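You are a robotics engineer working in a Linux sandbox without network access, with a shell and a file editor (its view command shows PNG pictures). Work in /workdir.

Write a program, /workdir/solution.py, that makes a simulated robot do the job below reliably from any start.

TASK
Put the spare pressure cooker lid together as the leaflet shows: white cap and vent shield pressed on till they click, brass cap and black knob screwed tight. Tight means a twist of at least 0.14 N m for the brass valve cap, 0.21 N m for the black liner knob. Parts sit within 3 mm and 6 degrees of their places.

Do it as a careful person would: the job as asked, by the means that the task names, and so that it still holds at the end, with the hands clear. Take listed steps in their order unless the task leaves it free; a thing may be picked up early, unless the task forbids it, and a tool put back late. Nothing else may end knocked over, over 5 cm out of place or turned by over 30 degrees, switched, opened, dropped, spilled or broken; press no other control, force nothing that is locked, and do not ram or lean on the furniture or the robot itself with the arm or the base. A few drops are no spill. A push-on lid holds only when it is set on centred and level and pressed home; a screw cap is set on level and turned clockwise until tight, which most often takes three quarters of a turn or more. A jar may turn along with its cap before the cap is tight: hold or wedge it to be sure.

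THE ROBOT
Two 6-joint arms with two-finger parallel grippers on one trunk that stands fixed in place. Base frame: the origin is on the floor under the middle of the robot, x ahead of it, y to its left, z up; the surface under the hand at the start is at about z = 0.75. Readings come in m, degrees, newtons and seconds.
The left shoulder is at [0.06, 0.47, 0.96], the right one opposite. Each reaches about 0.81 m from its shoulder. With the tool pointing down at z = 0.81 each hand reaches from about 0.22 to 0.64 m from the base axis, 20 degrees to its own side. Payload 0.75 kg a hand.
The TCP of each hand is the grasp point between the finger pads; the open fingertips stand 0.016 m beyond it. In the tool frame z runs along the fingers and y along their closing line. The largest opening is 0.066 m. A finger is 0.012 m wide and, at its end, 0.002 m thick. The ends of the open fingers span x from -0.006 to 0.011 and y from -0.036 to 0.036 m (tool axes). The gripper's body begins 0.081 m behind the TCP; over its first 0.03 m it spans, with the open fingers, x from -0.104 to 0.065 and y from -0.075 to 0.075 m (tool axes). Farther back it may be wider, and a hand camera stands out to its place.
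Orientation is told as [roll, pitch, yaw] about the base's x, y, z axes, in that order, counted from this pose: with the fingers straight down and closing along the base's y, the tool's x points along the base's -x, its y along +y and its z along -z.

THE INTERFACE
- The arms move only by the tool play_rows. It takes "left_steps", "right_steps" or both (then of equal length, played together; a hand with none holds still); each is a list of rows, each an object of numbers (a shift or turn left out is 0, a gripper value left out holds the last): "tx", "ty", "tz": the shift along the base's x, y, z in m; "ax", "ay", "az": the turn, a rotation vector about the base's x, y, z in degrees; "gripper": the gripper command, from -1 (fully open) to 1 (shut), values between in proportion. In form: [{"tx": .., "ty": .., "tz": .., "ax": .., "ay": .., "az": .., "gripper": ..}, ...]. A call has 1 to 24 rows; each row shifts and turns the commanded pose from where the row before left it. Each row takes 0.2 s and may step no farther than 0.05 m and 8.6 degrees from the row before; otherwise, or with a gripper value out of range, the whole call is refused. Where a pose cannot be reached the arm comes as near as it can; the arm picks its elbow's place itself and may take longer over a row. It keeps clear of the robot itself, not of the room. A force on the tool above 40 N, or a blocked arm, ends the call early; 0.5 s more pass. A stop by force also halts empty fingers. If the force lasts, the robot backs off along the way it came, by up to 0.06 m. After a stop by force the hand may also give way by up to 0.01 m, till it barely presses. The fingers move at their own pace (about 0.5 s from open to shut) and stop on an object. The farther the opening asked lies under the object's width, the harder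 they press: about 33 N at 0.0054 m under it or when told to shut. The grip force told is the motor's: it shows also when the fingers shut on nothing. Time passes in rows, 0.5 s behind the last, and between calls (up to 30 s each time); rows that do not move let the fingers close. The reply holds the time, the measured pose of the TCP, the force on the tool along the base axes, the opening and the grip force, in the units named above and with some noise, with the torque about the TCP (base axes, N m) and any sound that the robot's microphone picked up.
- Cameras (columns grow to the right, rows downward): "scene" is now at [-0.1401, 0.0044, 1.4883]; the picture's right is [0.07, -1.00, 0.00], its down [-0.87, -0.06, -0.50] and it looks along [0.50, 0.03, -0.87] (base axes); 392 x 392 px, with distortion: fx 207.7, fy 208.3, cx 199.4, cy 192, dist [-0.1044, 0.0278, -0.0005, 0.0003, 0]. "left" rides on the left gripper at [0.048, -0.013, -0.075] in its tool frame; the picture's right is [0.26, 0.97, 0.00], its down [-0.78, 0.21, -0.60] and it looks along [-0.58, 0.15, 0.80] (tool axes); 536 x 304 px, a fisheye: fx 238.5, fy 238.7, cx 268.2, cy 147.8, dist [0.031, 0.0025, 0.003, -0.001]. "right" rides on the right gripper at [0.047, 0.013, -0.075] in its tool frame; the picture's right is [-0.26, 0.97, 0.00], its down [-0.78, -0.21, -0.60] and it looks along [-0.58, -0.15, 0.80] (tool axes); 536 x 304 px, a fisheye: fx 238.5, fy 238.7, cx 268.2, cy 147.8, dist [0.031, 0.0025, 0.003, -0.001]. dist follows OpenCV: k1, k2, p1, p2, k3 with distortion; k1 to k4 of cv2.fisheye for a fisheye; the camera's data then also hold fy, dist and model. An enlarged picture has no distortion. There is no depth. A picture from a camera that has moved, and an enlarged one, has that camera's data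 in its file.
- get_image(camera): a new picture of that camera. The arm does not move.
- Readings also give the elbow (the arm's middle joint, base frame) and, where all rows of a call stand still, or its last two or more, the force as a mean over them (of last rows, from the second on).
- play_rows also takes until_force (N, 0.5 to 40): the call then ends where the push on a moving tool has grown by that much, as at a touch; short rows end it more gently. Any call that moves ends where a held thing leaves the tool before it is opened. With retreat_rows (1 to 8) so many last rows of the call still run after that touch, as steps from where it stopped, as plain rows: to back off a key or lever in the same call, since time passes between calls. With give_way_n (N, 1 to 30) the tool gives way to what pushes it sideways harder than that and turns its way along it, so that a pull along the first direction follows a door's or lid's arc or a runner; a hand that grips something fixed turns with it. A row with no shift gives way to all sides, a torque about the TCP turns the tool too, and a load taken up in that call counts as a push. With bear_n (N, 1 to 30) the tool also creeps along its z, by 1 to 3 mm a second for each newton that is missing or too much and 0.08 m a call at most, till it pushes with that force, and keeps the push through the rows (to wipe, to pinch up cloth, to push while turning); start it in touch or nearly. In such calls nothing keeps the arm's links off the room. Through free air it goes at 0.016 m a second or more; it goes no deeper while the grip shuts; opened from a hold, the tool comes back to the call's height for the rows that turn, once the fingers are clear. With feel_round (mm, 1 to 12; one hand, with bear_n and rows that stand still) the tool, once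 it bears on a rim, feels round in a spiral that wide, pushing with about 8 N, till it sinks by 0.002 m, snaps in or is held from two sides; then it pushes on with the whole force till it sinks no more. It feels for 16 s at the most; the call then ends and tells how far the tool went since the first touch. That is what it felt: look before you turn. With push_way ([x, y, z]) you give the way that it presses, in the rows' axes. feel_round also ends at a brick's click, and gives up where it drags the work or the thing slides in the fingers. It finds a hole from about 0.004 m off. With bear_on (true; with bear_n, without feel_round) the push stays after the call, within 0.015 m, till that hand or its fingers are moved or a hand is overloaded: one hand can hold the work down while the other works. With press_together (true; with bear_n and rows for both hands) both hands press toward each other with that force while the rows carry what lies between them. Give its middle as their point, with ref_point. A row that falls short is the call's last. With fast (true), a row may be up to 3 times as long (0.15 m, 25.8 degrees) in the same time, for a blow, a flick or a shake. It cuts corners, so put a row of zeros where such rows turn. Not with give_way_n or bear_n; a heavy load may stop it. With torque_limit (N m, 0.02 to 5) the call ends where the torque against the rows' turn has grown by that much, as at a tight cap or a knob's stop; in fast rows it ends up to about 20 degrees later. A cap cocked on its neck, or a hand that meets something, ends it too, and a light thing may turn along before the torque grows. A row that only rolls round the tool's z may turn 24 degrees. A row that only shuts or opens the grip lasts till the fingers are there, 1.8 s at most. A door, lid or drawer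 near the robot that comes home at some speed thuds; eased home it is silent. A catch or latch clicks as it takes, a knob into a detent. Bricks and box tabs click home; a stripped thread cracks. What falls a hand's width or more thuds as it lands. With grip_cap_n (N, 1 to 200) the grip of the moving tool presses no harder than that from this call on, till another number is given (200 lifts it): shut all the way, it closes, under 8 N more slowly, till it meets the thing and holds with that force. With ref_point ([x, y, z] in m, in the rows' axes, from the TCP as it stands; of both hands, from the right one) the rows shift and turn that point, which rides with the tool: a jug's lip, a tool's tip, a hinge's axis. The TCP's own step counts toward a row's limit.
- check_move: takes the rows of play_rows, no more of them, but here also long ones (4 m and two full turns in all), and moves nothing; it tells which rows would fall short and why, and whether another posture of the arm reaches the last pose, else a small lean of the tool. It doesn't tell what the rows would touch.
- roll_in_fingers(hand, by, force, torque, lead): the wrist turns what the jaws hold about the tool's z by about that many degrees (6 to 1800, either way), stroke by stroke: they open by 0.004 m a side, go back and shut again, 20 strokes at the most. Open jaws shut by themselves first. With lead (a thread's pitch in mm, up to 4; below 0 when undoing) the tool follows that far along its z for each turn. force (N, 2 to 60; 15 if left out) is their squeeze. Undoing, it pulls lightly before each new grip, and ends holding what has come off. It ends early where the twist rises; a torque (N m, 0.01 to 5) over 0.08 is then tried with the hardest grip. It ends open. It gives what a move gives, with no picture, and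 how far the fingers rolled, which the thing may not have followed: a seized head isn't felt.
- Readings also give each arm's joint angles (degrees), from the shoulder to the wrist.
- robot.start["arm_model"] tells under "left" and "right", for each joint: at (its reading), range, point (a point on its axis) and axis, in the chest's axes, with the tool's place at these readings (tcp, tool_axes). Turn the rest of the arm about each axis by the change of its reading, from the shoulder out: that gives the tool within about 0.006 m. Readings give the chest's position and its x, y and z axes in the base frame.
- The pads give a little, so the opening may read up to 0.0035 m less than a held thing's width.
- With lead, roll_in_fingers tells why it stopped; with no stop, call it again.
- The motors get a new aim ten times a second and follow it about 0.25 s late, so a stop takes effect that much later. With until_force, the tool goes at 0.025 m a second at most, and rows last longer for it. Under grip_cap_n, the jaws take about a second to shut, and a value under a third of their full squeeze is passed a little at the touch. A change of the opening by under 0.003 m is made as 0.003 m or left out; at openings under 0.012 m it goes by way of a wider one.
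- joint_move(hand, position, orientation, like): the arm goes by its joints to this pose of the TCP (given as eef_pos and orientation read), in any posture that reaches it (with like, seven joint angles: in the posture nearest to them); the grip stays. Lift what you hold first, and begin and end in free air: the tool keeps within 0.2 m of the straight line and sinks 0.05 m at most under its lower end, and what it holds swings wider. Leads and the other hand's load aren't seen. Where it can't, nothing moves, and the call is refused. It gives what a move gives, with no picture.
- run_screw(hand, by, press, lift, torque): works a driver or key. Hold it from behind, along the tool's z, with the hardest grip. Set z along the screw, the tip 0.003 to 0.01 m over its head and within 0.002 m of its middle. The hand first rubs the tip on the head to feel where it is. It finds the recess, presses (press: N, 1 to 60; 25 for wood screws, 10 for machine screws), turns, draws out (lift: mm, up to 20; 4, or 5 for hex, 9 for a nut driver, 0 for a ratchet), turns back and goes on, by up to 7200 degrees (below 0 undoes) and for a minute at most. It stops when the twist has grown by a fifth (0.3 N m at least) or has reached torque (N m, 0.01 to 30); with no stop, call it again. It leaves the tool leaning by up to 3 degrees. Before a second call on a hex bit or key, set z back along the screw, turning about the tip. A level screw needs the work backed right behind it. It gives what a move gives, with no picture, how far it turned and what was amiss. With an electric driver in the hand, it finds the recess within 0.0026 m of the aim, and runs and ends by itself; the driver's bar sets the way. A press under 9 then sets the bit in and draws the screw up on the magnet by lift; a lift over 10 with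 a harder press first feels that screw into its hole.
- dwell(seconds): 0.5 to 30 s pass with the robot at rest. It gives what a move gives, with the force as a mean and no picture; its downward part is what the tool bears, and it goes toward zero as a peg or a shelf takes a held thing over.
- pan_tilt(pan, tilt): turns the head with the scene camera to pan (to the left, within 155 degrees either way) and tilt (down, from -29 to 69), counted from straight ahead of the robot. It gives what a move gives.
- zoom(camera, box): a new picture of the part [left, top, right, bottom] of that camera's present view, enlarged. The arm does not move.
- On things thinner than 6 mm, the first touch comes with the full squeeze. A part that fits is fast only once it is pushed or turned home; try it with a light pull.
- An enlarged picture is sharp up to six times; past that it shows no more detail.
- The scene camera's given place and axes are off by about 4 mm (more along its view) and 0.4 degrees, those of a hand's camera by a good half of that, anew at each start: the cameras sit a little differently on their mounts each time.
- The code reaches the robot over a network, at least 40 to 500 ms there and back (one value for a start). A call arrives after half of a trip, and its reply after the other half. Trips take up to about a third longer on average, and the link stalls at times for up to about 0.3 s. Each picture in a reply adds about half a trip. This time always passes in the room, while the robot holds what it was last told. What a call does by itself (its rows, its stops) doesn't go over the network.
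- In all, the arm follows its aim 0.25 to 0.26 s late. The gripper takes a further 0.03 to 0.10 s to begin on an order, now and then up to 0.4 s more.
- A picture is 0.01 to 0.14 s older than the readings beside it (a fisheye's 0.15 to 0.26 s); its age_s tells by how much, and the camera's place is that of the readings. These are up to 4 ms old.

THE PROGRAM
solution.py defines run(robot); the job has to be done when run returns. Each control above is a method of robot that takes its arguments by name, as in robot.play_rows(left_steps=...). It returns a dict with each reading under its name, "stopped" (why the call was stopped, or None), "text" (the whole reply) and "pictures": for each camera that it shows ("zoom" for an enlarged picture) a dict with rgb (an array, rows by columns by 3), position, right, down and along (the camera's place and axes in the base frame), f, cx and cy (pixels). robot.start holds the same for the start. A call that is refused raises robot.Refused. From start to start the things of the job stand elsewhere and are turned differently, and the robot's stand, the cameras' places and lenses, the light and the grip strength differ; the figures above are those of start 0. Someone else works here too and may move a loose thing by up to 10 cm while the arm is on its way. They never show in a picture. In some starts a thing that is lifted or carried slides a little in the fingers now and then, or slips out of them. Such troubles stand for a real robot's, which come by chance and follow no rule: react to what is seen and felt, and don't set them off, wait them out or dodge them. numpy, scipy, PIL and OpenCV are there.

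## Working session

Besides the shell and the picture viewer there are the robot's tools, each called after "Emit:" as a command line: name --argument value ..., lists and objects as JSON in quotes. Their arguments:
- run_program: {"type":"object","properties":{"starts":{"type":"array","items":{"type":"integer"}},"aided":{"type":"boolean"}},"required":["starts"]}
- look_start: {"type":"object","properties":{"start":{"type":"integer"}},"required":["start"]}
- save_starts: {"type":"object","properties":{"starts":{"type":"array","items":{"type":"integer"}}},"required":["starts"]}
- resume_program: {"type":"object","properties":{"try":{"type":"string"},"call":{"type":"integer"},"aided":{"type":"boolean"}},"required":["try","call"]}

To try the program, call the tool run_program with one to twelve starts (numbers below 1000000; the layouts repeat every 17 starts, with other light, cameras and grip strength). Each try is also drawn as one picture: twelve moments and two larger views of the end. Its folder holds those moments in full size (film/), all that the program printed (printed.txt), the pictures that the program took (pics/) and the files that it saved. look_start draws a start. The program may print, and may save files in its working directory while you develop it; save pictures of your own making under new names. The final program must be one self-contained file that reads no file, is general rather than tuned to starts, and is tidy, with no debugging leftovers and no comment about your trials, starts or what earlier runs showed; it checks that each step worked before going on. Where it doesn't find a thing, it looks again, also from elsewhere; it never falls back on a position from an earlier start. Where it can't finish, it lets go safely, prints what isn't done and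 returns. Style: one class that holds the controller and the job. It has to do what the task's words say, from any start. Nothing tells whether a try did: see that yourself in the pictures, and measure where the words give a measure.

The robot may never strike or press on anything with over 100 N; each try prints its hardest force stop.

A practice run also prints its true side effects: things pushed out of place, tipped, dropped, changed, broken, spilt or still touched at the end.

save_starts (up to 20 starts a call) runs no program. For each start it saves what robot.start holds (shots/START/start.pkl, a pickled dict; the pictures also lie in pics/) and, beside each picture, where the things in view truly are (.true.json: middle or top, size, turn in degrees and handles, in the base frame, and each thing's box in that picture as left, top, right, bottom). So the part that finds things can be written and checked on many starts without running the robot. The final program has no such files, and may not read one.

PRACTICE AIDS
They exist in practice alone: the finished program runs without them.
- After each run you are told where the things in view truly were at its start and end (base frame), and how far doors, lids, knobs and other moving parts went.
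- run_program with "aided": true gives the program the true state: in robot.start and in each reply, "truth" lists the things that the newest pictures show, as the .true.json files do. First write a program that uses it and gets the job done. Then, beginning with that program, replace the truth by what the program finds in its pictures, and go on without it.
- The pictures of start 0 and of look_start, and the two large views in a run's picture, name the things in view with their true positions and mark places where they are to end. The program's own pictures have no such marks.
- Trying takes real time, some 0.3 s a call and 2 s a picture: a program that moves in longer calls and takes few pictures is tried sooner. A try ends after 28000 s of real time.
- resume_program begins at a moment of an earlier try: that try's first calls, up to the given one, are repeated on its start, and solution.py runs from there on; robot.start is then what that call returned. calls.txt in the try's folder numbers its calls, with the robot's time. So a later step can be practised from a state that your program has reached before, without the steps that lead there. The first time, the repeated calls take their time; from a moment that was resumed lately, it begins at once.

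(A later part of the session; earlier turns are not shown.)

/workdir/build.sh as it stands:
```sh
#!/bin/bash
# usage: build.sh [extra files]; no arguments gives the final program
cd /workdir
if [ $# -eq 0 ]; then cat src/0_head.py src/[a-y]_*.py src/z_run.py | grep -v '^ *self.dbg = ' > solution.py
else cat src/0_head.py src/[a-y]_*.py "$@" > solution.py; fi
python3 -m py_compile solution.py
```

```bash
cd /workdir; cat src/f_handle.py
```

```text
    # Taking and putting

    def stages(self, part):
        """Free poses on the table or the board at which a part can be put down and gripped anew."""
        ways = [turn(2, yaw) for yaw in SPINS[::4]] if part.keyed else [np.eye(3)]
        ways += attitudes((90,), 12) if lean(part.T) > 60 * DEG and not part.large else []
        rows, apart = ((290, 320, 470, 510), 45) if part.large else ((270, 330), 90)
        places = [(x, y) for x in rows for y in range(-360, 361, apart)]
        poses = []
        for at in np.array(places + [part.T[:2, 3]] * part.large, float):
            level = self.level_at(np.r_[at, 0])
            round_it = [at + (part.radius + (3 if part.large else 20)) * share * np.array([np.cos(a), np.sin(a)])
                        for a in SPINS for share in np.linspace(0, 1, 12)]
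            heights = self.maps[9][cells(np.array(round_it))]
            free = heights.max() < level + 1 and all(norm(at - bad[:2]) > 40 for bad in self.bad_stages)
            if free and level < LID_FLOOR and (heights > level - 1).mean() > 0.8:
                poses += [laid(part, R, at, level) for R in ways]
        return poses

    def plan(self, part, aside=False):
        """The first move on the cheapest way to the part's place, if need be by way of a stage; None if there is no way."""
        self.map_heights(without=part)
        pitch, holds = grasps(part)
        poses = [squared_up(part, part.T), self.seat(part)]
        costs = [grasp_costs(self.maps, part, T) for T in poses]
        for hand, failed in part.failed_grasps:
            likeness = ((poses[0] @ holds)[..., :3, :3] * failed[:3, :3]).sum((-1, -2))
            costs[0][HANDS.index(hand)] += 1.5 * (likeness > 2.7)
        costs[1] += np.where(pitch > -1 * DEG, ((pitch - 25 * DEG) / (30 * DEG)) ** 2, 0.7 if part.large else np.inf)[:, None]

        def brief(cost):
            return cost if part.keyed else cost.min(-1, keepdims=True)

        if aside or not (brief(costs[0]) + brief(costs[1])).min() < 1.5:
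            stages = self.stages(part)
            poses += stages
            costs += [grasp_costs(self.maps, part, T) for T in stages]
        table = np.array([brief(cost).ravel() for cost in costs])
        onward = np.array([1.5 + (row + table).min(1) for row in table])
        to_go = np.where(np.arange(len(poses)) == 1, 0, np.inf)
        for _ in range(3):
            to_go[2:] = (onward[2:] + to_go).min(1, initial=np.inf)
        to_go[1] = np.inf if aside else 0
        goal = int(np.argmin(onward[0] + to_go))
        if not np.isfinite(onward[0, goal] + to_go[goal]):
            return None
        side, kind, spin = np.unravel_index(np.argmin(table[0] + table[goal]), brief(costs[0]).shape)
        spins = (spin, spin) if part.keyed else (costs[0][side, kind].argmin(), costs[goal][side, kind].argmin())
        grasp = pose(inv(part.T[:3, :3]) @ poses[0][:3, :3]) @ holds[kind, spins[0]]
        return SimpleNamespace(hand=HANDS[side], grasp=grasp, last=goal == 1,
                               goal=poses[goal] @ holds[kind, spins[1]] @ inv(grasp))

    def in_the_way(self, part, gap):
        """The nearest other loose part, if it comes closer to a part than a gap."""
        outline_of = {other.name: apply(other.T, other.hull)[:, :2] for other in self.loose_parts() if other.T is not None}
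        own = outline_of.pop(part.name)
        gaps = {name: norm(points[:, None] - own, axis=2).min() for name, points in outline_of.items()}
        name = min(gaps, key=gaps.get, default=None)
        return next((other for other in self.parts if other.name == name and gaps[name] < gap), None)

    def refit_loose(self, hand, part):
        """Look once more at a part that the hand is about to take."""
        view = self.hand_view(hand, apply(part.T, np.vstack([part.hull + d for d in ball(0, 12)])))
        if part.large:
            spread = [4, 4, 3, 0.7 * DEG, 0.7 * DEG, 3 * DEG]
            fit = align([view], part.shape, part.T, spread, part.middle, windows=(12, 8, 5, 3, 2))
        else:
            fit = search(view, part, [part.T], 5, [4, 4, 3, 1.5 * DEG, 1.5 * DEG, 6 * DEG])[0]
        self.dbg = [view], fit
        if fit.score < 0.35:
            raise RuntimeError(f'the {part.name} is no longer where it was')
        part.T = fit.T

    def refit_held(self):
        """See how the part sits in the fingers, where it may slide, swing or squash; false if it does not show."""
        held, part, known = self.held, self.held.part, inv(self.held.grasp)
        view = self.hand_view(held.hand, apply(self.held_pose(), np.vstack([part.hull + d for d in ball(0, 5)])))
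        view.T = inv(view.tool) @ view.T
        view, pivot = shrunk(view, 6 / scale(view, PAD)), apply(held.grasp, PAD)
        squash = (self.opening(held.hand) + 1.4) / part.width
        forms = [np.eye(4)] + [np.diag([1, squash, 1, 1])] * (squash < 0.9 and not part.large)

        def best_of(steps, spread):
            fits = []
            for form in forms:
                for x, z, swung in steps:
                    start = form @ moved(known, np.r_[x, 0, z, 0, swung * DEG, 0], pivot)
                    fits.append(align([view], part.shape, start, spread, pivot, form @ known, (8, 5, 3, 2, 2)))
                    fits[-1].T = inv(form) @ fits[-1].T
            return max(fits, key=lambda fit: fit.score)

        swung = 5 if part.large else 8
        fit = best_of([(0, 0, 0), (2, 0, 0), (-2, 0, 0), (0, 2, 0), (0, -2, 0), (0, 4, 0), (0, 0, swung), (0, 0, -swung)],
                      [1.5, 0.4, 1.5, 1.5 * DEG, 4.5 * DEG, 1.5 * DEG])
        if fit.score < 0.45:
            steps = [(x, z, k * swung) for x in (-6, -3, 0, 3, 6) for z in (-3, 0, 3, 6) for k in (-3, -1.5, 0, 1.5, 3)]
            fit = max(fit, best_of(steps, [6, 0.4, 6, 2 * DEG, 25 * DEG, 2 * DEG]), key=lambda fit: fit.score)
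        self.dbg = [view], fit
        if fit.score > 0.25:
            held.grasp = inv(pose(Rotation.from_matrix(fit.T[:3, :3]).as_matrix(), fit.T[:3, 3]))
        return fit.score > 0.25

    def check_held(self):
        if not self.refit_held():
            raise RuntimeError(f'the {self.held.part.name} does not show between the fingers')

    def refit_lid(self, hand, bearing=None):
        """Look at the lid, past what the hand holds and a part that it bears but that is not yet fitted."""
        shape, spread = self.lid_shape(), [8, 8, 4, 1 * DEG, 1 * DEG, 5 * DEG]
        view = self.hand_view(hand, apply(self.lid, ball(0, 110) * (1, 1, 0.2)))
        if self.held:
            hide_skin(view, apply(view.tool @ inv(self.held.grasp), self.held.part.skin))
            if self.held.part.keyed:   # what shows through the holes is good for a small correction only
                fit = align([view], shape, self.lid, [0.8, 0.8, 0.3, 0.1 * DEG, 0.1 * DEG, 0.4 * DEG], windows=(6, 4, 2, 2))
                self.dbg = [view], fit, shape
                self.lid = fit.T
                return view
        if bearing:
            shape += [SimpleNamespace(**{**vars(b), 'profile': b.profile * (1, 1, 0)})
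                      for b in set_at(bearing.shape, bearing.place + bearing.rest / 2 * UP)]
        small = shrunk(view, 1.2 * norm(self.lid[:3, 3] - view.T[:3, 3]) / view.f)
        starts = [self.lid, align([small], shape, self.lid, spread, windows=(8, 5, 3)).T,
                  slid_level(small, shape, self.lid, (0, 0, 0), 10)[1]]
        fit = max((align([view], shape, T, spread, prior=self.lid, windows=(5, 3, 2, 2)) for T in starts),
                  key=lambda fit: fit.score)
        if fit.score < 0.48:   # it slides and turns easily
            starts = [slid_level(small, shape, self.lid @ pose(turn(2, yaw * DEG)), (0, 0, 0), 40)
                      for yaw in range(-40, 41, 4)]
            for _, T in sorted(starts, key=lambda start: -start[0])[:4]:
                T = align([small], shape, T, spread, windows=(8, 5, 3)).T
                fit = max(fit, align([view], shape, T, spread, windows=(5, 3, 2, 2)), key=lambda fit: fit.score)
        self.dbg = [view], fit, shape
        self.lid_lost = fit.score < 0.35
        if self.lid_lost:
            raise RuntimeError('the lid is not where it was')
        self.lid = fit.T
        return view

    def grip(self, part, hand, grasp):
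        """Shut the fingers on a part near a planned grasp; they draw it to their middle."""
        width = self.fingers(hand, 0)
        if not part.width - 8 < width < part.width + 2:
            self.fingers(hand, part.width + 2 * LEAST_GAP)
            raise RuntimeError(f'the fingers shut to {width:.1f} mm on the {part.name}')
        step, closing = difference(inv(part.T) @ self.true_pose(hand), grasp, PAD), grasp[:3, 1]
        step = np.r_[step[:3] - closing * (step[:3] @ closing), closing * (step[3:] @ closing)]
        self.held = SimpleNamespace(hand=hand, part=part, planned=grasp, grasp=moved(grasp, step, PAD), seated=False)

    def reach_for(self, part, hand, grasp):
        """Bring the open fingers round a part, looking at it on the way, and grip it."""
        part.failed_grasps.append((hand, part.T @ grasp))
        self.map_heights(without=part)
        self.fingers(hand, widest_opening(self.maps, part, squared_up(part, part.T) @ grasp))
        self.map_heights()
        self.go(hand, backed_off(part.T @ grasp, 32))
        self.anchor(hand)
        self.map_heights(without=part)
        self.refit_loose(hand, part)
        self.line(hand, backed_off(part.T @ grasp, 12), 5)
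        self.refit_loose(hand, part)
        self.settle(hand, backed_off(part.T @ grasp, 10), within=1.5)
        self.line(hand, part.T @ grasp, 3)
        if norm(self.settle(hand, part.T @ grasp, within=0.8)[:3]) > 2.5:
            raise RuntimeError(f'the fingers do not get round the {part.name}')
        self.grip(part, hand, grasp)

    def take(self, part, hand, grasp):
        self.reach_for(part, hand, grasp)
        self.line(hand, shift(z=15) @ self.true_pose(hand), 4)
        self.check_held()
        part.failed_grasps.pop()

    def held_pose(self):
        return self.true_pose(self.held.hand) @ inv(self.held.grasp)

    def relax(self):
        """Stop pushing with the held part."""
        self.lower(self.held_pose(), 0)

    def open_fingers(self):
        """Let go of the held part where it is; returns the hand."""
        held, self.held = self.held, None
        tool = self.true_pose(held.hand)
        held.part.T = tool @ inv(held.grasp)
        self.fingers(held.hand, widest_opening(self.maps, held.part, tool))
        return held.hand

    def let_go(self):
        if self.held.seated and self.held.part.fixing:
            self.relax()
        hand = self.open_fingers()
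        self.line(hand, backed_off(self.true_pose(hand), 28), 5)

    def placing_costs(self, poses):
        """The cost of bringing the held part to each of some poses; at a pinch it is let go a little higher."""
        held = self.held
        return np.min([holding_costs(self.maps, held.part, held.hand, shift(z=z) @ poses @ held.grasp) + z / 2
                       for z in (0, 4)], 0)

    def carry(self, poses, height):
        """Carry the held part to a height over the handiest of some poses, choosing anew if it slid on the way."""
        held = self.held
        for _ in range(4):
            grasp, costs = held.grasp, self.placing_costs(poses)
            if not np.isfinite(costs.min()):
                break
            goal = poses[np.argmin(costs)]
            self.go(held.hand, shift(z=height) @ goal @ grasp)
            self.anchor(held.hand)
            self.refit_held()
            slid = difference(inv(held.grasp), inv(grasp), apply(grasp, PAD))
            if norm(slid[:3]) < 3.5 and norm(slid[3:]) < (3 if held.part.large else 5) * DEG:
                return goal
        raise RuntimeError(f'the {held.part.name} sits badly in the fingers')

    def lower(self, T, height, push=0.0):
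        """One step of the held part toward a height over a pose; returns the height that it has reached."""
        held = self.held
        error = self.nudge(held.hand, shift(z=height) @ T @ held.grasp, inv(held.grasp)[:3, 3], -push * UP, learn=False)
        return height - error[2]

    def put_down(self, poses):
        """Set the held part down at one of some poses on the table or the board."""
        held, T = self.held, self.carry(poses, 16)
        self.line(held.hand, shift(z=3) @ T @ held.grasp, 3)
        self.settle(held.hand, shift(z=3) @ T @ held.grasp, apply(inv(held.grasp), held.part.middle), 1.2)
        for height in (0, -2, -4):
            reached = self.lower(T, height)
            if reached > height + 1.8 and height:
                break
        if reached > 8:
            self.bad_stages.append(T[:3, 3])
            raise RuntimeError(f'the {held.part.name} does not come down on the place for it')
        self.let_go()

    def set_aside(self):
        """Put the held part down on a free place: squarely if the hand can, or else as it is held."""
        part = self.held.part
        part.T = self.held_pose()
        self.map_heights(without=part)
        poses = np.array(self.stages(part))
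        if not np.isfinite(self.placing_costs(poses).min()):
            poses = np.array([laid(part, R @ part.T[:3, :3], at, self.level_at(at))
                              for at in np.unique(apply(poses, part.middle).round(), axis=0) for R in turn(2, SPINS[::4])])
        self.put_down(poses)

    def fetch(self, part):
        """Get a part into a hand that can fit it, moving what is in its way and gripping it anew as needed."""
        for _ in range(7):
            self.locate(part)
            move, moving = self.plan(part), part
            other = self.in_the_way(part, 5 if move else 50)
            if other and (not move or part.radius < other.radius < 50):
                self.locate(other)
                aside = self.plan(other, aside=True)
                move, moving = (aside, other) if aside else (move, part)
            if not move:
                break
            if move.last and moving.keyed:   # once in the hand, it hides most of the lid
                self.go(move.hand, shift(z=part.clear + 6) @ move.goal @ move.grasp)
                self.anchor(move.hand)
                self.refit_lid(move.hand)
            self.take(moving, move.hand, move.grasp)
            if move.last:
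                return
            self.put_down(move.goal[None])
        raise RuntimeError(f'no hand can bring the {part.name} to its place')
```

```bash
cd /workdir; cat src/g_job.py src/z_run.py; cat dev/hook.py dev/off.py dev/ed.py exp/full.py lg.sh
```

```text
    # Fitting

    def seat(self, part):
        """The pose at which a part is set on, less what it has been screwed down since."""
        return self.lid @ pose(p=part.place + max(part.rest - part.pitch * part.turned / (2 * np.pi), 0) * UP)

    def line_up(self, seat, height, within):
        """Bring the held part to a height over a pose in the lid's frame, by looking at both."""
        held = self.held
        self.refit_lid(held.hand)
        target = self.lid @ shift(z=height) @ seat @ held.grasp
        if norm(target[:3, 3] - self.true_pose(held.hand)[:3, 3]) > 4:
            self.line(held.hand, target, 3)
        self.settle(held.hand, target, inv(held.grasp)[:3, 3], within)

    def insert(self):
        """Lower the held part into its seat; where it stands on the edge, lift it and try a little to one side."""
        held, part = self.held, self.held.part
        clear, entry = part.clear - part.rest, part.entry - part.rest
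        spins = np.zeros(1) if part.keyed else SPINS
        seat = self.carry(self.seat(part) @ pose(turn(2, spins)), clear + 10)
        seat = inv(self.lid) @ seat
        self.line_up(seat, clear + 4, 1.0)
        for side in [(0, 0), (0, 0), (0.9, 0), (-0.9, 0), (0, 0.9), (0, -0.9)]:
            self.check_held()
            self.line_up(shift(*side) @ seat, entry + 2, 0.45)
            for height in np.arange(entry - 1, -7, -2.5):
                reached = self.lower(self.lid @ shift(*side) @ seat, height)
                if reached > height + 4 or reached < 0.5 and not part.fixing:
                    break
            if reached < min(2.5, entry / 2):
                held.seated = True
                return
            self.line(held.hand, shift(z=entry + 3 - reached) @ self.true_pose(held.hand), 3)
        raise RuntimeError(f'the {part.name} does not go into its seat')

    def regrip(self, part):
        """Grip a part on its seat; one that is screwed, so that the hand has room for a long clockwise stroke."""
        self.map_heights(without=part)
        part.T = self.seat(part)
        pitch, holds = grasps(part)
        costs = grasp_costs(self.maps, part, part.T)
        room = np.minimum(np.maximum(1.2 - costs, 0).sum(-1), 16) - 3 * np.abs(pitch) - np.minimum(costs.min(-1), 50)
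        side, kind = np.unravel_index((room - 99 * (np.abs(pitch - 25 * DEG) > 26 * DEG)).argmax(), room.shape)
        hand, grasp = HANDS[side], holds[kind, costs[side, kind].argmin()]
        first, last = self.stroke(part, hand, part.T @ grasp) if part.fixing == 'screw' else (0, 0)
        self.reach_for(part, hand, pose(turn(2, first)) @ grasp)
        self.held.seated = True
        return first - last

    def bear_down(self, most, give):
        """Push harder and harder till something clicks, or the hand sinks by more than the part can give."""
        T = self.held_pose()
        for push in range(4, most + 1, 2):
            if self.clicked or self.lower(T, 0, push) < -give:
                return

    def press(self, part):
        """Press the part till it clicks home: in the fingers, and if they slip, with their tips from above."""
        if not self.clicked:
            if not self.held:
                self.regrip(part)
            self.bear_down(20, 2.5)
        if not self.clicked:
            hand = self.held.hand
            self.let_go()
            self.anchor(hand)
            self.refit_lid(hand, part)
            self.fingers(hand, 0)
            R, top = self.true_pose(hand)[:3, :3], apply(self.seat(part), part.height * UP)
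            tool = pose(R, top - min(FINGER_TIP[::2] @ R.T, key=lambda tip: tip[2]))
            for height in (6, 3, 0):
                self.settle(hand, shift(z=height) @ tool, within=1.2)
            self.held = SimpleNamespace(hand=hand, part=part, grasp=inv(self.seat(part)) @ tool, seated=True)
            self.lower(self.seat(part), -3)
            self.bear_down(32, 6)
        if not self.clicked:
            raise RuntimeError(f'the {part.name} did not click')
        part.fastened = True

    def stroke(self, part, hand, tool, lead=150 * DEG):
        """Where the best clockwise stroke round a part starts, at most lead before a tool pose, and where it ends."""
        angles = np.arange(lead, -151 * DEG, -2.5 * DEG)
        costs = holding_costs(self.maps, part, hand, spun(tool, self.seat(part), angles))
        stretch = np.cumsum(np.isinf(costs))
        passable = np.isfinite(costs) & (stretch == stretch[np.argmin(np.abs(angles) + 9 * np.isinf(costs))])
        worth = np.cumsum(np.where(passable, np.clip(costs.min() + 0.4, 1.1, 2.5) - costs, -99))
        span = angles[:, None] - angles
        allowed = (span >= 0) & (span < STROKE) & ((lead > 0) | (angles == 0))[:, None]
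        first, last = np.unravel_index(np.where(allowed, worth - worth[:, None], -1).argmax(), span.shape)
        return angles[first], angles[last]

    def twist(self, part, angle, push):
        """One quick clockwise stroke, which also draws the lid back if it has strayed; true if the twist rose."""
        hand, axis = self.held.hand, pose(p=self.held_pose()[:3, 3])
        tool, shares = self.true_pose(hand), np.linspace(0, 1, 23)[1:]
        strayed = (self.lid[:3, 3] - self.lid_home) * (1, 1, 0)
        back = -unit(strayed) * np.clip(0.5 * (norm(strayed) - 15), 0, 3) * angle / STROKE
        path = pose(p=np.minimum(3 * shares, 1)[:, None] * back) @ spun(tool, axis, -angle * shares)
        stopped = self.follow(hand, path, push, torque_limit=SNUG)
        part.turned -= np.arctan2(*(self.true_pose(hand) @ inv(tool))[1::-1, 0])
        return stopped

    def tighten(self, part, angle, push):
        """Turn on in small steps, over which the fingers may slip; true if the twist was felt to pass the part's torque."""
        hand, axis = self.held.hand, pose(p=self.held_pose()[:3, 3])
        tool, felt = self.true_pose(hand), []
        for step in np.arange(5 * DEG, np.clip(angle, 30 * DEG, 52 * DEG), 5 * DEG):
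            self.follow(hand, spun(tool, axis, [2.5 * DEG - step, -step]), push)
            felt.append(self.readings[hand + '_moment'][2] - WRIST_FRICTION)
            if felt[-1] > 1.8 * part.torque:
                break
        self.dbg = felt
        return max(felt) > part.torque

    def wind_back(self, part):
        """Open the fingers, go back round the part and grip it anew; returns the length of the next stroke."""
        grasp = self.held.planned
        self.relax()
        hand = self.open_fingers()
        tool, axis = self.true_pose(hand), pose(p=part.T[:3, 3])
        first, last = self.stroke(part, hand, tool)
        if first - last < STROKE / 2:
            self.line(hand, backed_off(tool, 28), 5)
            self.refit_lid(hand, part)
            return self.regrip(part)
        self.follow(hand, spun(tool, axis, np.linspace(0, first, int(abs(first) / (7 * DEG)) + 2)))
        self.anchor(hand)
        self.refit_lid(hand, part)
        self.map_heights(without=part)
        spin = np.arctan2(*(self.true_pose(hand) @ inv(grasp))[1::-1, 0])
        part.T = pose(turn(2, spin), self.seat(part)[:3, 3])
        self.settle(hand, part.T @ grasp, within=1.3)
        self.grip(part, hand, grasp)
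        self.held.seated = True
        return first - last

    def screw(self, part):
        """Turn the part clockwise in quick, light strokes till it is snug, then in slow ones till it is twice felt tight."""
        if self.held:
            self.twist(part, -self.stroke(part, self.held.hand, self.true_pose(self.held.hand), 0)[1], 5)
            self.let_go()
        angle, push, snug, felt_tight = self.regrip(part), 4, False, 0
        for _ in range(45):
            if snug:
                snug = self.tighten(part, angle, push)
                felt_tight += snug
            else:
                snug = self.twist(part, angle, push)
            if felt_tight == 2:
                part.fastened = True
                return
            lid, angle = self.lid, self.wind_back(part)
            if difference(self.lid, lid)[5] < -10 * DEG:   # the lid turned along, so it is held down harder
                push = min(push + 5, 19)
        raise RuntimeError(f'the {part.name} does not get tight')

    def height_over_place(self, part, hand):
        """How far over its place a hand's camera sees a part sit squarely; infinite if it does not."""
        view = self.refit_lid(hand, part)
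        place = self.lid @ pose(p=part.place)
        points, tangents = outline(part.shape, apply(inv(place), view.T[:3, 3]), 2 / scale(view, place[:3, 3]))
        seen = ~covered(self.lid_shape() + LID_BULK, points + part.place, apply(inv(self.lid), view.T[:3, 3]))
        spread = [0.7, 0.7, 4, 2 * DEG, 2 * DEG, 2 * DEG]
        fit = max((align([view], (points[seen], tangents[seen]), shift(z=z) @ place, spread, windows=(4, 3, 2, 2))
                   for z in np.arange(-1.5, 8, 1.5)), key=lambda fit: fit.score)
        off = difference(fit.T, place)
        self.dbg = view, fit, (points[seen], tangents[seen]), off
        square = norm(off[:2]) < 2.8 and norm(off[3:5]) < (1.5 if part.large else 5) * DEG
        return off[2] if square and fit.score * colour_match(view, part, fit.T) > 0.3 else np.inf

    def sits(self, part, slack):
        """Whether a part is seen at its place, or at most slack over it; if not at first, from other sides too."""
        centre, views = apply(self.lid, part.place + part.middle), []
        hand = min(HANDS, key=lambda hand: norm(self.true_pose(hand)[:3, 3] - centre))
        for attempt in range(3):
            if attempt or part.large or norm(self.true_pose(hand)[:3, 3] - centre) > 80:
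                self.map_heights()
                hand = self.look_at(centre, 110 if part.large else 70, views)
            if self.height_over_place(part, hand) < slack + 2.2:
                return True
            views.append(SimpleNamespace(T=self.true_pose(hand) @ self.arms[hand].mount))
        return False

    def recover(self):
        """After a mishap, lift both hands, set down what is still held and look for the lid if it was lost."""
        held = self.held
        for hand in HANDS:
            if held and held.hand == hand and (held.seated or self.opening(hand) < held.part.width - 8):
                self.open_fingers()
            self.anchor(hand)
            if np.abs(self.read_joints(hand) - PARKED[hand]).max() > 5 * DEG:
                self.line(hand, backed_off(self.true_pose(hand), 25), 5)
        if self.held:
            self.set_aside()
        if self.lid_lost:
            self.find_lid(self.overview())
            self.map_heights()
            self.refit_lid(self.look_at(self.lid[:3, 3], 130))

    def fit(self, part):
        """Do one step of the leaflet and see that it is done, trying again as needed."""
        for attempt in range(8):
            try:
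                if attempt:
                    self.recover()
                near = attempt and part.T is not None and norm(part.T[:3, 3] - self.seat(part)[:3, 3]) < 45
                if not (near and self.sits(part, part.rest if part.fixing else 0)):
                    part.fastened, part.turned = False, 0.0
                    self.fetch(part)
                    self.clicked = False
                    self.insert()
                if part.fixing and not part.fastened:
                    getattr(self, part.fixing)(part)
                if self.held:
                    self.let_go()
                if self.sits(part, 0):
                    part.fitted = True
                    return
                part.fastened &= part.fixing == 'press'
            except Exception as trouble:
                print(f'{part.name}: {trouble}')
        raise RuntimeError(f'the {part.name} could not be fitted')

    def leave(self):
        """Let go of everything safely and draw both hands back."""
        try:
            self.recover()
        except Exception as trouble:
            print(trouble)
        for hand in HANDS:
            try:
                if self.held and self.held.hand == hand:
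                    self.let_go()
                self.park(hand)
            except Exception as trouble:
                print(trouble)

    def prepare(self):
        """Survey the work, if need be again with the head turned another way."""
        for pan, tilt in (0, 48), (6, 54), (-6, 44):
            try:
                return self.survey(pan, tilt)
            except Exception as trouble:
                print(f'survey: {trouble}')
        raise RuntimeError('the work could not be made out')

    def assemble(self):
        """The whole job."""
        try:
            self.prepare()
            for part in self.parts:
                self.fit(part)
        except RuntimeError as trouble:
            print(trouble)
        self.leave()
        missing = [part.name for part in self.loose_parts()]
        print('Not fitted: ' + ', '.join(missing) if missing else 'The lid is put together.')


def run(robot):
    LidAssembler(robot).assemble()


# ---- development hooks
import pickle, time, traceback
np.set_printoptions(precision=2, suppress=True, linewidth=200)
_LOG = []; _S = SimpleNamespace(job=None, n=0, truth={}, f=None, data=[], t0=time.time())
def log(*a):
    if _S.f is None: _S.f = open('log.txt', 'w')
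    print(f'[{_S.n} {_S.job.readings["time_s"]:.0f}s]' if _S.job else '', *a, file=_S.f, flush=True)
def slim(v): return SimpleNamespace(**{k: x for k, x in vars(v).items() if k not in ('gx', 'gy', 'smooth', 'maps')})
def fat(v):
    w = make_view(v.rgb, v.f, v.centre, v.T); vars(w).update(vars(v)); return w
def dump(name, obj): pickle.dump(obj, open(name + '.pkl', 'wb'))
def overlay(view, items, z=1):
    im = cv2.resize(view.rgb[:, :, ::-1], None, fx=z, fy=z, interpolation=cv2.INTER_CUBIC).copy()
    for c in cv2.findContours(view.hidden.copy(), cv2.RETR_LIST, cv2.CHAIN_APPROX_SIMPLE)[0]: cv2.polylines(im, [(c * z).astype(np.int32)], True, (255, 160, 0), 1)
    for (shape, T), col in zip(items, [(255, 0, 255), (0, 255, 255), (255, 255, 0), (0, 0, 255)] * 9):
        uv = traced(view, shape, T, 5 / z / scale(view, T[:3, 3]))[1]
        for u in uv[in_picture(view, uv)]: cv2.circle(im, tuple(np.round(((u + .5) * z - .5) * 8).astype(int)), 7, col, -1, cv2.LINE_AA, 3)
    return im
def snap(tag, view, items, text=''):
    im = overlay(view, items); cv2.putText(im, f'{_S.n} {tag} {text}', (3, 14), 0, .5, (0, 0, 0), 3); cv2.putText(im, f'{_S.n} {tag} {text}', (3, 14), 0, .5, (0, 255, 255), 1)
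    cv2.imwrite(f'v{_S.n:04d}_{tag}.jpg', im)
def desc(T): return f'{np.round(T[:3, 3], 1)} lean {lean(T) / DEG:.1f} az {np.arctan2(T[1, 2], T[0, 2]) / DEG:.0f} yaw {np.arctan2(T[1, 0], T[0, 0]) / DEG:.1f}'
def wrap_method(name, after=None, before=None):
    old = getattr(LidAssembler, name, None)
    if old is None: return
    def new(self, *a, **k):
        _S.job = self
        if before: before(self, *a, **k)
        r = old(self, *a, **k)
        if after: after(self, r, *a, **k)
        return r
    setattr(LidAssembler, name, new)
def _call(self, r, control, **k):
    _S.n += 1
    for t in r.get('truth') or []: _S.truth[t['name']] = dict(t, n=_S.n)
    if r.get('stopped'): log('STOPPED', control, r['stopped'])
    known = ('time_s', 'left_', 'right_', 'chest', 'head pan', 'truth')
    extra = [l for l in r['text'].splitlines() if l.strip() and not l.startswith(known) and 'joints allow' not in l]
    if extra and control not in ('zoom', 'get_image'): log('TEXT', control, ' | '.join(extra)[:400])
wrap_method('call', _call)
TN=dict(zip(['red float','white cap','plunger','brass cap','vent shield','sealing ring','liner plate','black knob'],['red float','white float cap','safety valve plunger','brass valve cap','vent shield','blue sealing ring','aluminum liner plate','black liner knob']))
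DU = np.r_[1, 1, 1, DEG, DEG, DEG]
def truth_pose(name):
    t = _S.truth[TN.get(name, name)]; return np.array(t['centre']) * 1000, t
def tr(name):
    if TN.get(name, name) not in _S.truth: return ''
    c, t = truth_pose(name); return f'(truth {c} tilt {t["tilt"]} yaw {t["yaw"]} @{t["n"]})'
def _view(s, r, *a, **k): _S.view = r
wrap_method('hand_view', _view)
wrap_method('sight_lid', lambda s, r, view, doubt: log('lid', round(r.score, 2), desc(r.T)) if r.score < .5 else 0)
wrap_method('calibrate_mount', lambda s, r, h: log('mount', h, r) if not r else 0)
wrap_method('calibrate', lambda s, r: log('calib', desc(s.lid), tr('spare cooker lid'), *[s.arms[h].errors / DEG for h in HANDS], s.gains))
wrap_method('find_small', lambda s, r, wanted, *a: log('leads', [(p.name, [(round(float(f.score), 2), apply(f.T, p.middle).round()) for f in p.leads[:2]]) for p in wanted]))
wrap_method('inspect', lambda s, r, p, lead: (log('inspect', p.name, r, *((apply(p.T, p.middle).round(1), f'lean {lean(p.T)/DEG:.1f}') if r else ()), tr(p.name)), snap('insp', _S.view, [(p.shape, p.T if r else lead)], p.name)))
def _plan(s, r, p, **k):
    if r is None: return log('PLAN none', p.name)
    h, g, T, last = r.hand, r.grasp, r.goal, r.last
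    log('PLAN', p.name, h, 'last' if last else 'stage', f'pitch {np.arctan2(np.hypot(*g[:2, 2]), -g[2, 2]) / DEG * -np.sign(g[2, 0]):.0f}', 'q pick', (joints(h, p.T @ g) / DEG).round(), 'put', (joints(h, T @ g) / DEG).round(), desc(T))
wrap_method('plan', _plan)
def _pre(s, *a, **k): _S.old = SimpleNamespace(lid=s.lid, grasp=s.held.grasp if s.held else None)
wrap_method('settle', lambda s, r, h, *a, **k: log(f' settle {_S.n - _S.n0}x', r / DU), lambda s, *a, **k: setattr(_S, 'n0', _S.n))
wrap_method('fingers', lambda s, r, h, o: log(f' fingers {o:.1f} -> {r:.1f} F {s.readings[h + "_grip_force"]}'))
def forces(s, h): return f'F {np.array(s.readings[h + "_contact_force"])} M {np.array(s.readings[h + "_moment"])}'
def _lower(s, r, T, depth, force=0):
    h = s.held.hand; log(f' lower to {depth:.1f} push {force:.0f} -> {r:.1f}', (difference(s.true_pose(h) @ inv(s.held.grasp), T) / DU).round(1), forces(s, h))
wrap_method('lower', _lower)

def save(j, tag=''):
    dump(f'state{_S.n}{tag}', ({k: v for k, v in vars(j).items() if k not in ('robot', 'maps', 'readings', 'bare_heights', 'dbg')}, _S.n, _S.truth))
def begin(robot, path=None):
    if path is None:
        j = LidAssembler(robot); _S.job = j
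        for t in robot.start.get('truth') or []: _S.truth[t['name']] = dict(t, n=0)
        return j
    j = LidAssembler.__new__(LidAssembler); _S.job = j
    state, _S.n, _S.truth = pickle.load(open(path, 'rb')); vars(j).update(state)
    for p, q in zip(j.parts, leaflet_parts()):
        vars(p).update({k: v for k, v in vars(q).items() if k not in vars(p) or k not in ('T', 'fitted', 'fastened', 'leads', 'failed_grasps', 'turned')})
    vars(j).setdefault('clicked', False); vars(j).setdefault('bad_stages', []); vars(j).setdefault('lid_lost', False); vars(j).setdefault('lid_home', j.lid[:3, 3])
    j.robot, j.readings = robot, dict(robot.start); j.bare_heights = workstation(j.board); j.map_heights(without=j.held.part if j.held else None)
    return j

def _hop(s, r, p, h):
    v, fit, pts, off = s.dbg; log(f'SITS {p.name} {r:.1f} score {fit.score:.2f} col {colour_match(v, p, fit.T):.2f}', (off / DU).round(1), tr(p.name), tr('spare cooker lid')); snap('sits', v, [(pts, fit.T)], f'{r:.1f} {fit.score:.2f}')
wrap_method('height_over_place', _hop)
wrap_method('tighten', lambda s, r, p, a, push: log('TIGHTEN', r, np.array(s.dbg), tr('spare cooker lid')))
wrap_method('refit_board', lambda s, r, v, p: log(' board', desc(s.board)))
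wrap_method('twist', lambda s, r, p, a, push: log(f'TWIST {a / DEG:.0f} {r} push {push} total {p.turned / DEG:.0f}', forces(s, s.held.hand), 'q', (s.read_joints(s.held.hand) / DEG).round(), tr(p.name), tr('spare cooker lid')))
wrap_method('fit', lambda s, r, p: (log('FITTED', p.name, f'real {time.time() - _S.t0:.0f}'), save(s)))
wrap_method('recover', None, lambda s: log('RECOVER'))
def print(*a, _p=print, **k):
    if 'file' not in k:
        log('PRINT', *a)
        import sys
        if sys.exc_info()[0] not in (None, RuntimeError): log(traceback.format_exc())
    _p(*a, **k)

def snaps(tag, views, items, text=''):
    ims = [overlay(v, items) for v in views]; h = max(len(i) for i in ims)
    im = np.hstack([cv2.resize(i, (h, h)) for i in ims])
    for c, w in (((0, 0, 0), 3), ((0, 255, 255), 1)): cv2.putText(im, f'{_S.n} {tag} {text}', (3, 34), 0, .6, c, w)
    cv2.imwrite(f'v{_S.n:04d}_{tag}.jpg', im)
def wrap_always(name, after):
    old = getattr(LidAssembler, name)
    def new(s, *a, **k):
        was = SimpleNamespace(lid=s.lid, grasp=s.held.grasp if s.held else None, T={p.name: p.T for p in s.parts}); s.dbg = None
        try: return old(s, *a, **k)
        finally:
            if s.dbg is not None: after(s, was, s.dbg[0], s.dbg[1], *a, **k)
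    setattr(LidAssembler, name, new)
wrap_always('refit_loose', lambda s, was, vs, f, h, p: (log(f' loose {f.score:.2f}', difference(f.T, was.T[p.name], p.middle) / DU), snaps('loose', vs, [(p.shape, f.T)], f'{p.name} {f.score:.2f}')))
wrap_always('refit_held', lambda s, was, vs, f: (log(f' held {f.score:.2f}', difference(inv(s.held.grasp), inv(was.grasp), apply(was.grasp, PAD)) / DU), snaps('held', vs, [(s.held.part.shape, f.T)], f'{f.score:.2f}')))
wrap_always('refit_lid', lambda s, was, vs, f, *a: (log(f' lidfit {f.score:.2f}', difference(f.T, was.lid) / DU), snaps('lid', vs, [(s.dbg[2], f.T)], f'{f.score:.2f}')))
wrap_method('grip', lambda s, r, p, h, g: log(' gripped', tr('spare cooker lid')) if p.turned else 0)
wrap_method('survey', lambda s, r, *a: (log('SURVEYED', f'real {time.time() - _S.t0:.0f}'), save(s)))
wrap_method('sweep', lambda s, r, *a: log('SWEPT', r), lambda s, p, st: log('SWEEP', p.name))
wrap_method('open_fingers', lambda s, r: log(' released', *[tr(p.name) for p in s.parts if p is _S.part]) if not _S.part.turned else 0, lambda s: setattr(_S, 'part', s.held.part))
import sys, json, pickle, glob, time
sys.path.append("/workdir"); from mont import mont
src=open('/workdir/solution.py').read()
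exec(compile(src,'solution','exec'))
def load_state(run, n=None):
    fs=sorted(glob.glob(f'/workdir/runs/{run}/state*.pkl'), key=lambda f:int(f.split('state')[-1][:-4]))
    if n is not None: fs=[f for f in fs if int(f.split('state')[-1][:-4])<=n]
    j=LidAssembler.__new__(LidAssembler); st,nn,truth=pickle.load(open(fs[-1],'rb')); vars(j).update(st)
    for p, q in zip(j.parts, leaflet_parts()):
        vars(p).update({k: v for k, v in vars(q).items() if k not in vars(p) or k not in ('T', 'fitted', 'fastened', 'leads', 'failed_grasps', 'turned')})
    j.readings={'time_s':0}; j.lid_lost=False; j.bad_stages=[]; j.bare_heights=workstation(j.board); j.map_heights(); _S.truth=truth
    return j
def pic(run,n):
    zs=[int(l.split()[0]) for l in open(f'/workdir/runs/{run}/calls.txt') if l.split()[-1]=='zoom']
    ps=sorted(int(f.split('/')[-1][:-9]) for f in glob.glob(f'/workdir/runs/{run}/pics/*_zoom.png'))
    n=ps[zs.index(n)-(len(zs)-len(ps))]
    d=json.load(open(f'/workdir/runs/{run}/pics/{n:03d}_zoom.json')); d['rgb']=cv2.imread(f'/workdir/runs/{run}/pics/{n:03d}_zoom.png')[:,:,::-1].copy(); return d
def tool_view(j,run,n,hand,opening):
    p=pic(run,n); arm=j.arms[hand]
    v=make_view(np.clip(p['rgb']*j.gains[hand],0,255).astype(np.uint8),p['f'],(p['cx'],p['cy']),camera_pose(p))
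    v.q=joints(hand,v.T@inv(arm.given_mount)); v.tool=j.true_pose(hand,v.q); v.T=v.tool@arm.mount
    for piece in (np.vstack([FINGER_TIP, FINGER_ROOT]), np.vstack([FINGER_ROOT, FINGER_CARRIER])):
        for finger in both_fingers(piece, opening): hide(v, apply(v.tool, finger), 3)
    return v
def sub(path, old, new, count=1):
    s=open(path).read(); assert old in s, (path, old[:60]); open(path,'w').write(s.replace(old,new,count))
def between(path, a, b, new):
    s=open(path).read(); i=s.index(a); k=s.index(b,i) if b else len(s); open(path,'w').write(s[:i]+new+s[k:])
A='src/a_geo.py'; B='src/b_vis.py'; C='src/c_world.py'; P='src/c_zplan.py'; D='src/d_arm.py'; E='src/e_find.py'; F='src/f_handle.py'; G='src/g_job.py'; H='dev/hook.py'
def run(robot):
    begin(robot).assemble()
#!/bin/bash
# lg.sh run from to [width]
sed 's/tilt 0 //g; s/(truth/(/g; s/@[0-9]*//g; s/limit //; s/  */ /g; s/\[ /[/g' /workdir/runs/$1/log.txt | grep -v "TEXT play_rows stopped" | awk -F'[][ ]' -v a=$2 -v b=$3 '$2>=a && $2<=b' | cut -c1-${4:-170}
```

```bash
cd /workdir; ./build.sh dev/hook.py exp/full.py; ls runs/033_start76 | grep -v '^v' ; sed -n 585,606p runs/033_start76/calls.txt; ./lg.sh 033_start76 560 640 | head -50
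```

```text
calls.txt
film
film.png
log.txt
pics
printed.txt
solution.py
state104.pkl
state139.pkl
state184.pkl
state218.pkl
state369.pkl
state414.pkl
state450.pkl
585 1105.1 s play_rows
586 1105.4 s zoom
587 1108.9 s play_rows
588 1109.8 s joint_move
589 1111.5 s play_rows
590 1112.4 s joint_move
591 1114.8 s play_rows
592 1118.1 s play_rows
593 1118.3 s zoom
594 1124.0 s play_rows
595 1124.2 s zoom
596 1124.8 s zoom
597 1125.3 s zoom
598 1125.9 s zoom
599 1126.5 s zoom
600 1127.0 s zoom
601 1127.6 s zoom
602 1133.6 s play_rows
603 1134.7 s play_rows
604 1135.0 s zoom
605 1139.0 s play_rows
606 1139.3 s zoom
[560 1062s] PRINT liner plate: the liner plate does not go into its seat
[560 1062s] RECOVER
[566 1072s] held 0.83 [-0.01 -0. 0.11 -0.12 0.04 -0.05]
[570 1080s] settle 3x [-0.2 0.61 1.09 -0.09 -0.15 -0.16]
[571 1081s] lower to 0.0 push 0 -> 0.5 [-0.1 0.7 0.5 0. -0.1 -0.5] F [11.4 1.6 -5.7] M [-0.01 0.26 0.09]
[572 1083s] lower to -2.0 push 0 -> 0.1 [0. 0.6 0.1 -0.3 0.2 -0.5] F [-6.1 -1.9 4.2] M [0. 0.23 0.1 ]
[573 1084s] fingers 42.2 -> 42.3 F 0.0
[573 1084s] released ( [508. -315. 771.] yaw -90.0 )
[576 1090s] inspect liner plate True [510.4 -312.9 771.3] lean 0.4 ( [508. -315. 771.] yaw -90.0 )
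[576 1090s] PLAN liner plate right last pitch 15 q pick [18. 32. 102. 7. 32. -17.] put [40. 49. 59. 1. 58. -4.] [517.5 -80.4 806.9] lean 0.4 az 41 yaw 13.9
[577 1092s] fingers 42.2 -> 42.3 F 0.1
[580 1096s] loose 0.79 [0.52 -1.44 -0.48 -0.22 -0.02 -0.06]
[582 1099s] loose 0.83 [-0.05 0.28 0.23 -0.02 0.03 -0.02]
[582 1099s] settle 0x [1.21 -0.44 -1.11 -0.11 -0.15 0.08]
[583 1102s] settle 0x [-0.12 0.18 0.2 0.07 -0.14 0.1 ]
[584 1103s] fingers 0.0 -> 25.5 F 33.4
[586 1105s] held 0.83 [0.47 0.01 -0.03 0.04 -0.25 -0.13]
[587 1109s] STOPPED play_rows stopped in row 10 (right hand): the held thing left the tool; the commanded pose is now the measured one
[587 1109s] PRINT liner plate: the right arm was stopped: stopped in row 10 (right hand): the held thing left the tool; the commanded pose is now the measured one
[587 1109s] RECOVER
[589 1112s] fingers 42.2 -> 42.6 F 0.0
[589 1112s] released ( [524. -266. 795.] tilt 17 yaw -87.0 )
[593 1118s] inspect liner plate False ( [524. -266. 795.] tilt 17 yaw -87.0 )
[604 1135s] inspect liner plate False ( [524. -266. 795.] tilt 17 yaw -87.0 )
[604 1135s] SWEEP liner plate
[606 1139s] inspect liner plate False ( [524. -266. 795.] tilt 17 yaw -87.0 )
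[608 1142s] inspect liner plate False ( [524. -266. 795.] tilt 17 yaw -87.0 )
[610 1146s] inspect liner plate False ( [524. -266. 795.] tilt 17 yaw -87.0 )
[612 1151s] inspect liner plate False ( [524. -266. 795.] tilt 17 yaw -87.0 )
[614 1156s] inspect liner plate False ( [524. -266. 795.] tilt 17 yaw -87.0 )
[617 1163s] inspect liner plate False ( [524. -266. 795.] tilt 17 yaw -87.0 )
[619 1168s] inspect liner plate False ( [524. -266. 795.] tilt 17 yaw -87.0 )
[621 1173s] inspect liner plate False ( [524. -266. 795.] tilt 17 yaw -87.0 )
[623 1178s] inspect liner plate False ( [524. -266. 795.] tilt 17 yaw -87.0 )
[625 1182s] inspect liner plate False ( [524. -266. 795.] tilt 17 yaw -87.0 )
[627 1189s] inspect liner plate False ( [524. -266. 795.] tilt 17 yaw -87.0 )
[630 1197s] inspect liner plate False ( [524. -266. 795.] tilt 17 yaw -87.0 )
[632 1203s] inspect liner plate False ( [524. -266. 795.] tilt 17 yaw -87.0 )
[634 1208s] inspect liner plate False ( [524. -266. 795.] tilt 17 yaw -87.0 )
[637 1217s] inspect liner plate False ( [524. -266. 795.] tilt 17 yaw -87.0 )
[640 1224s] inspect liner plate False ( [524. -266. 795.] tilt 17 yaw -87.0 )
```

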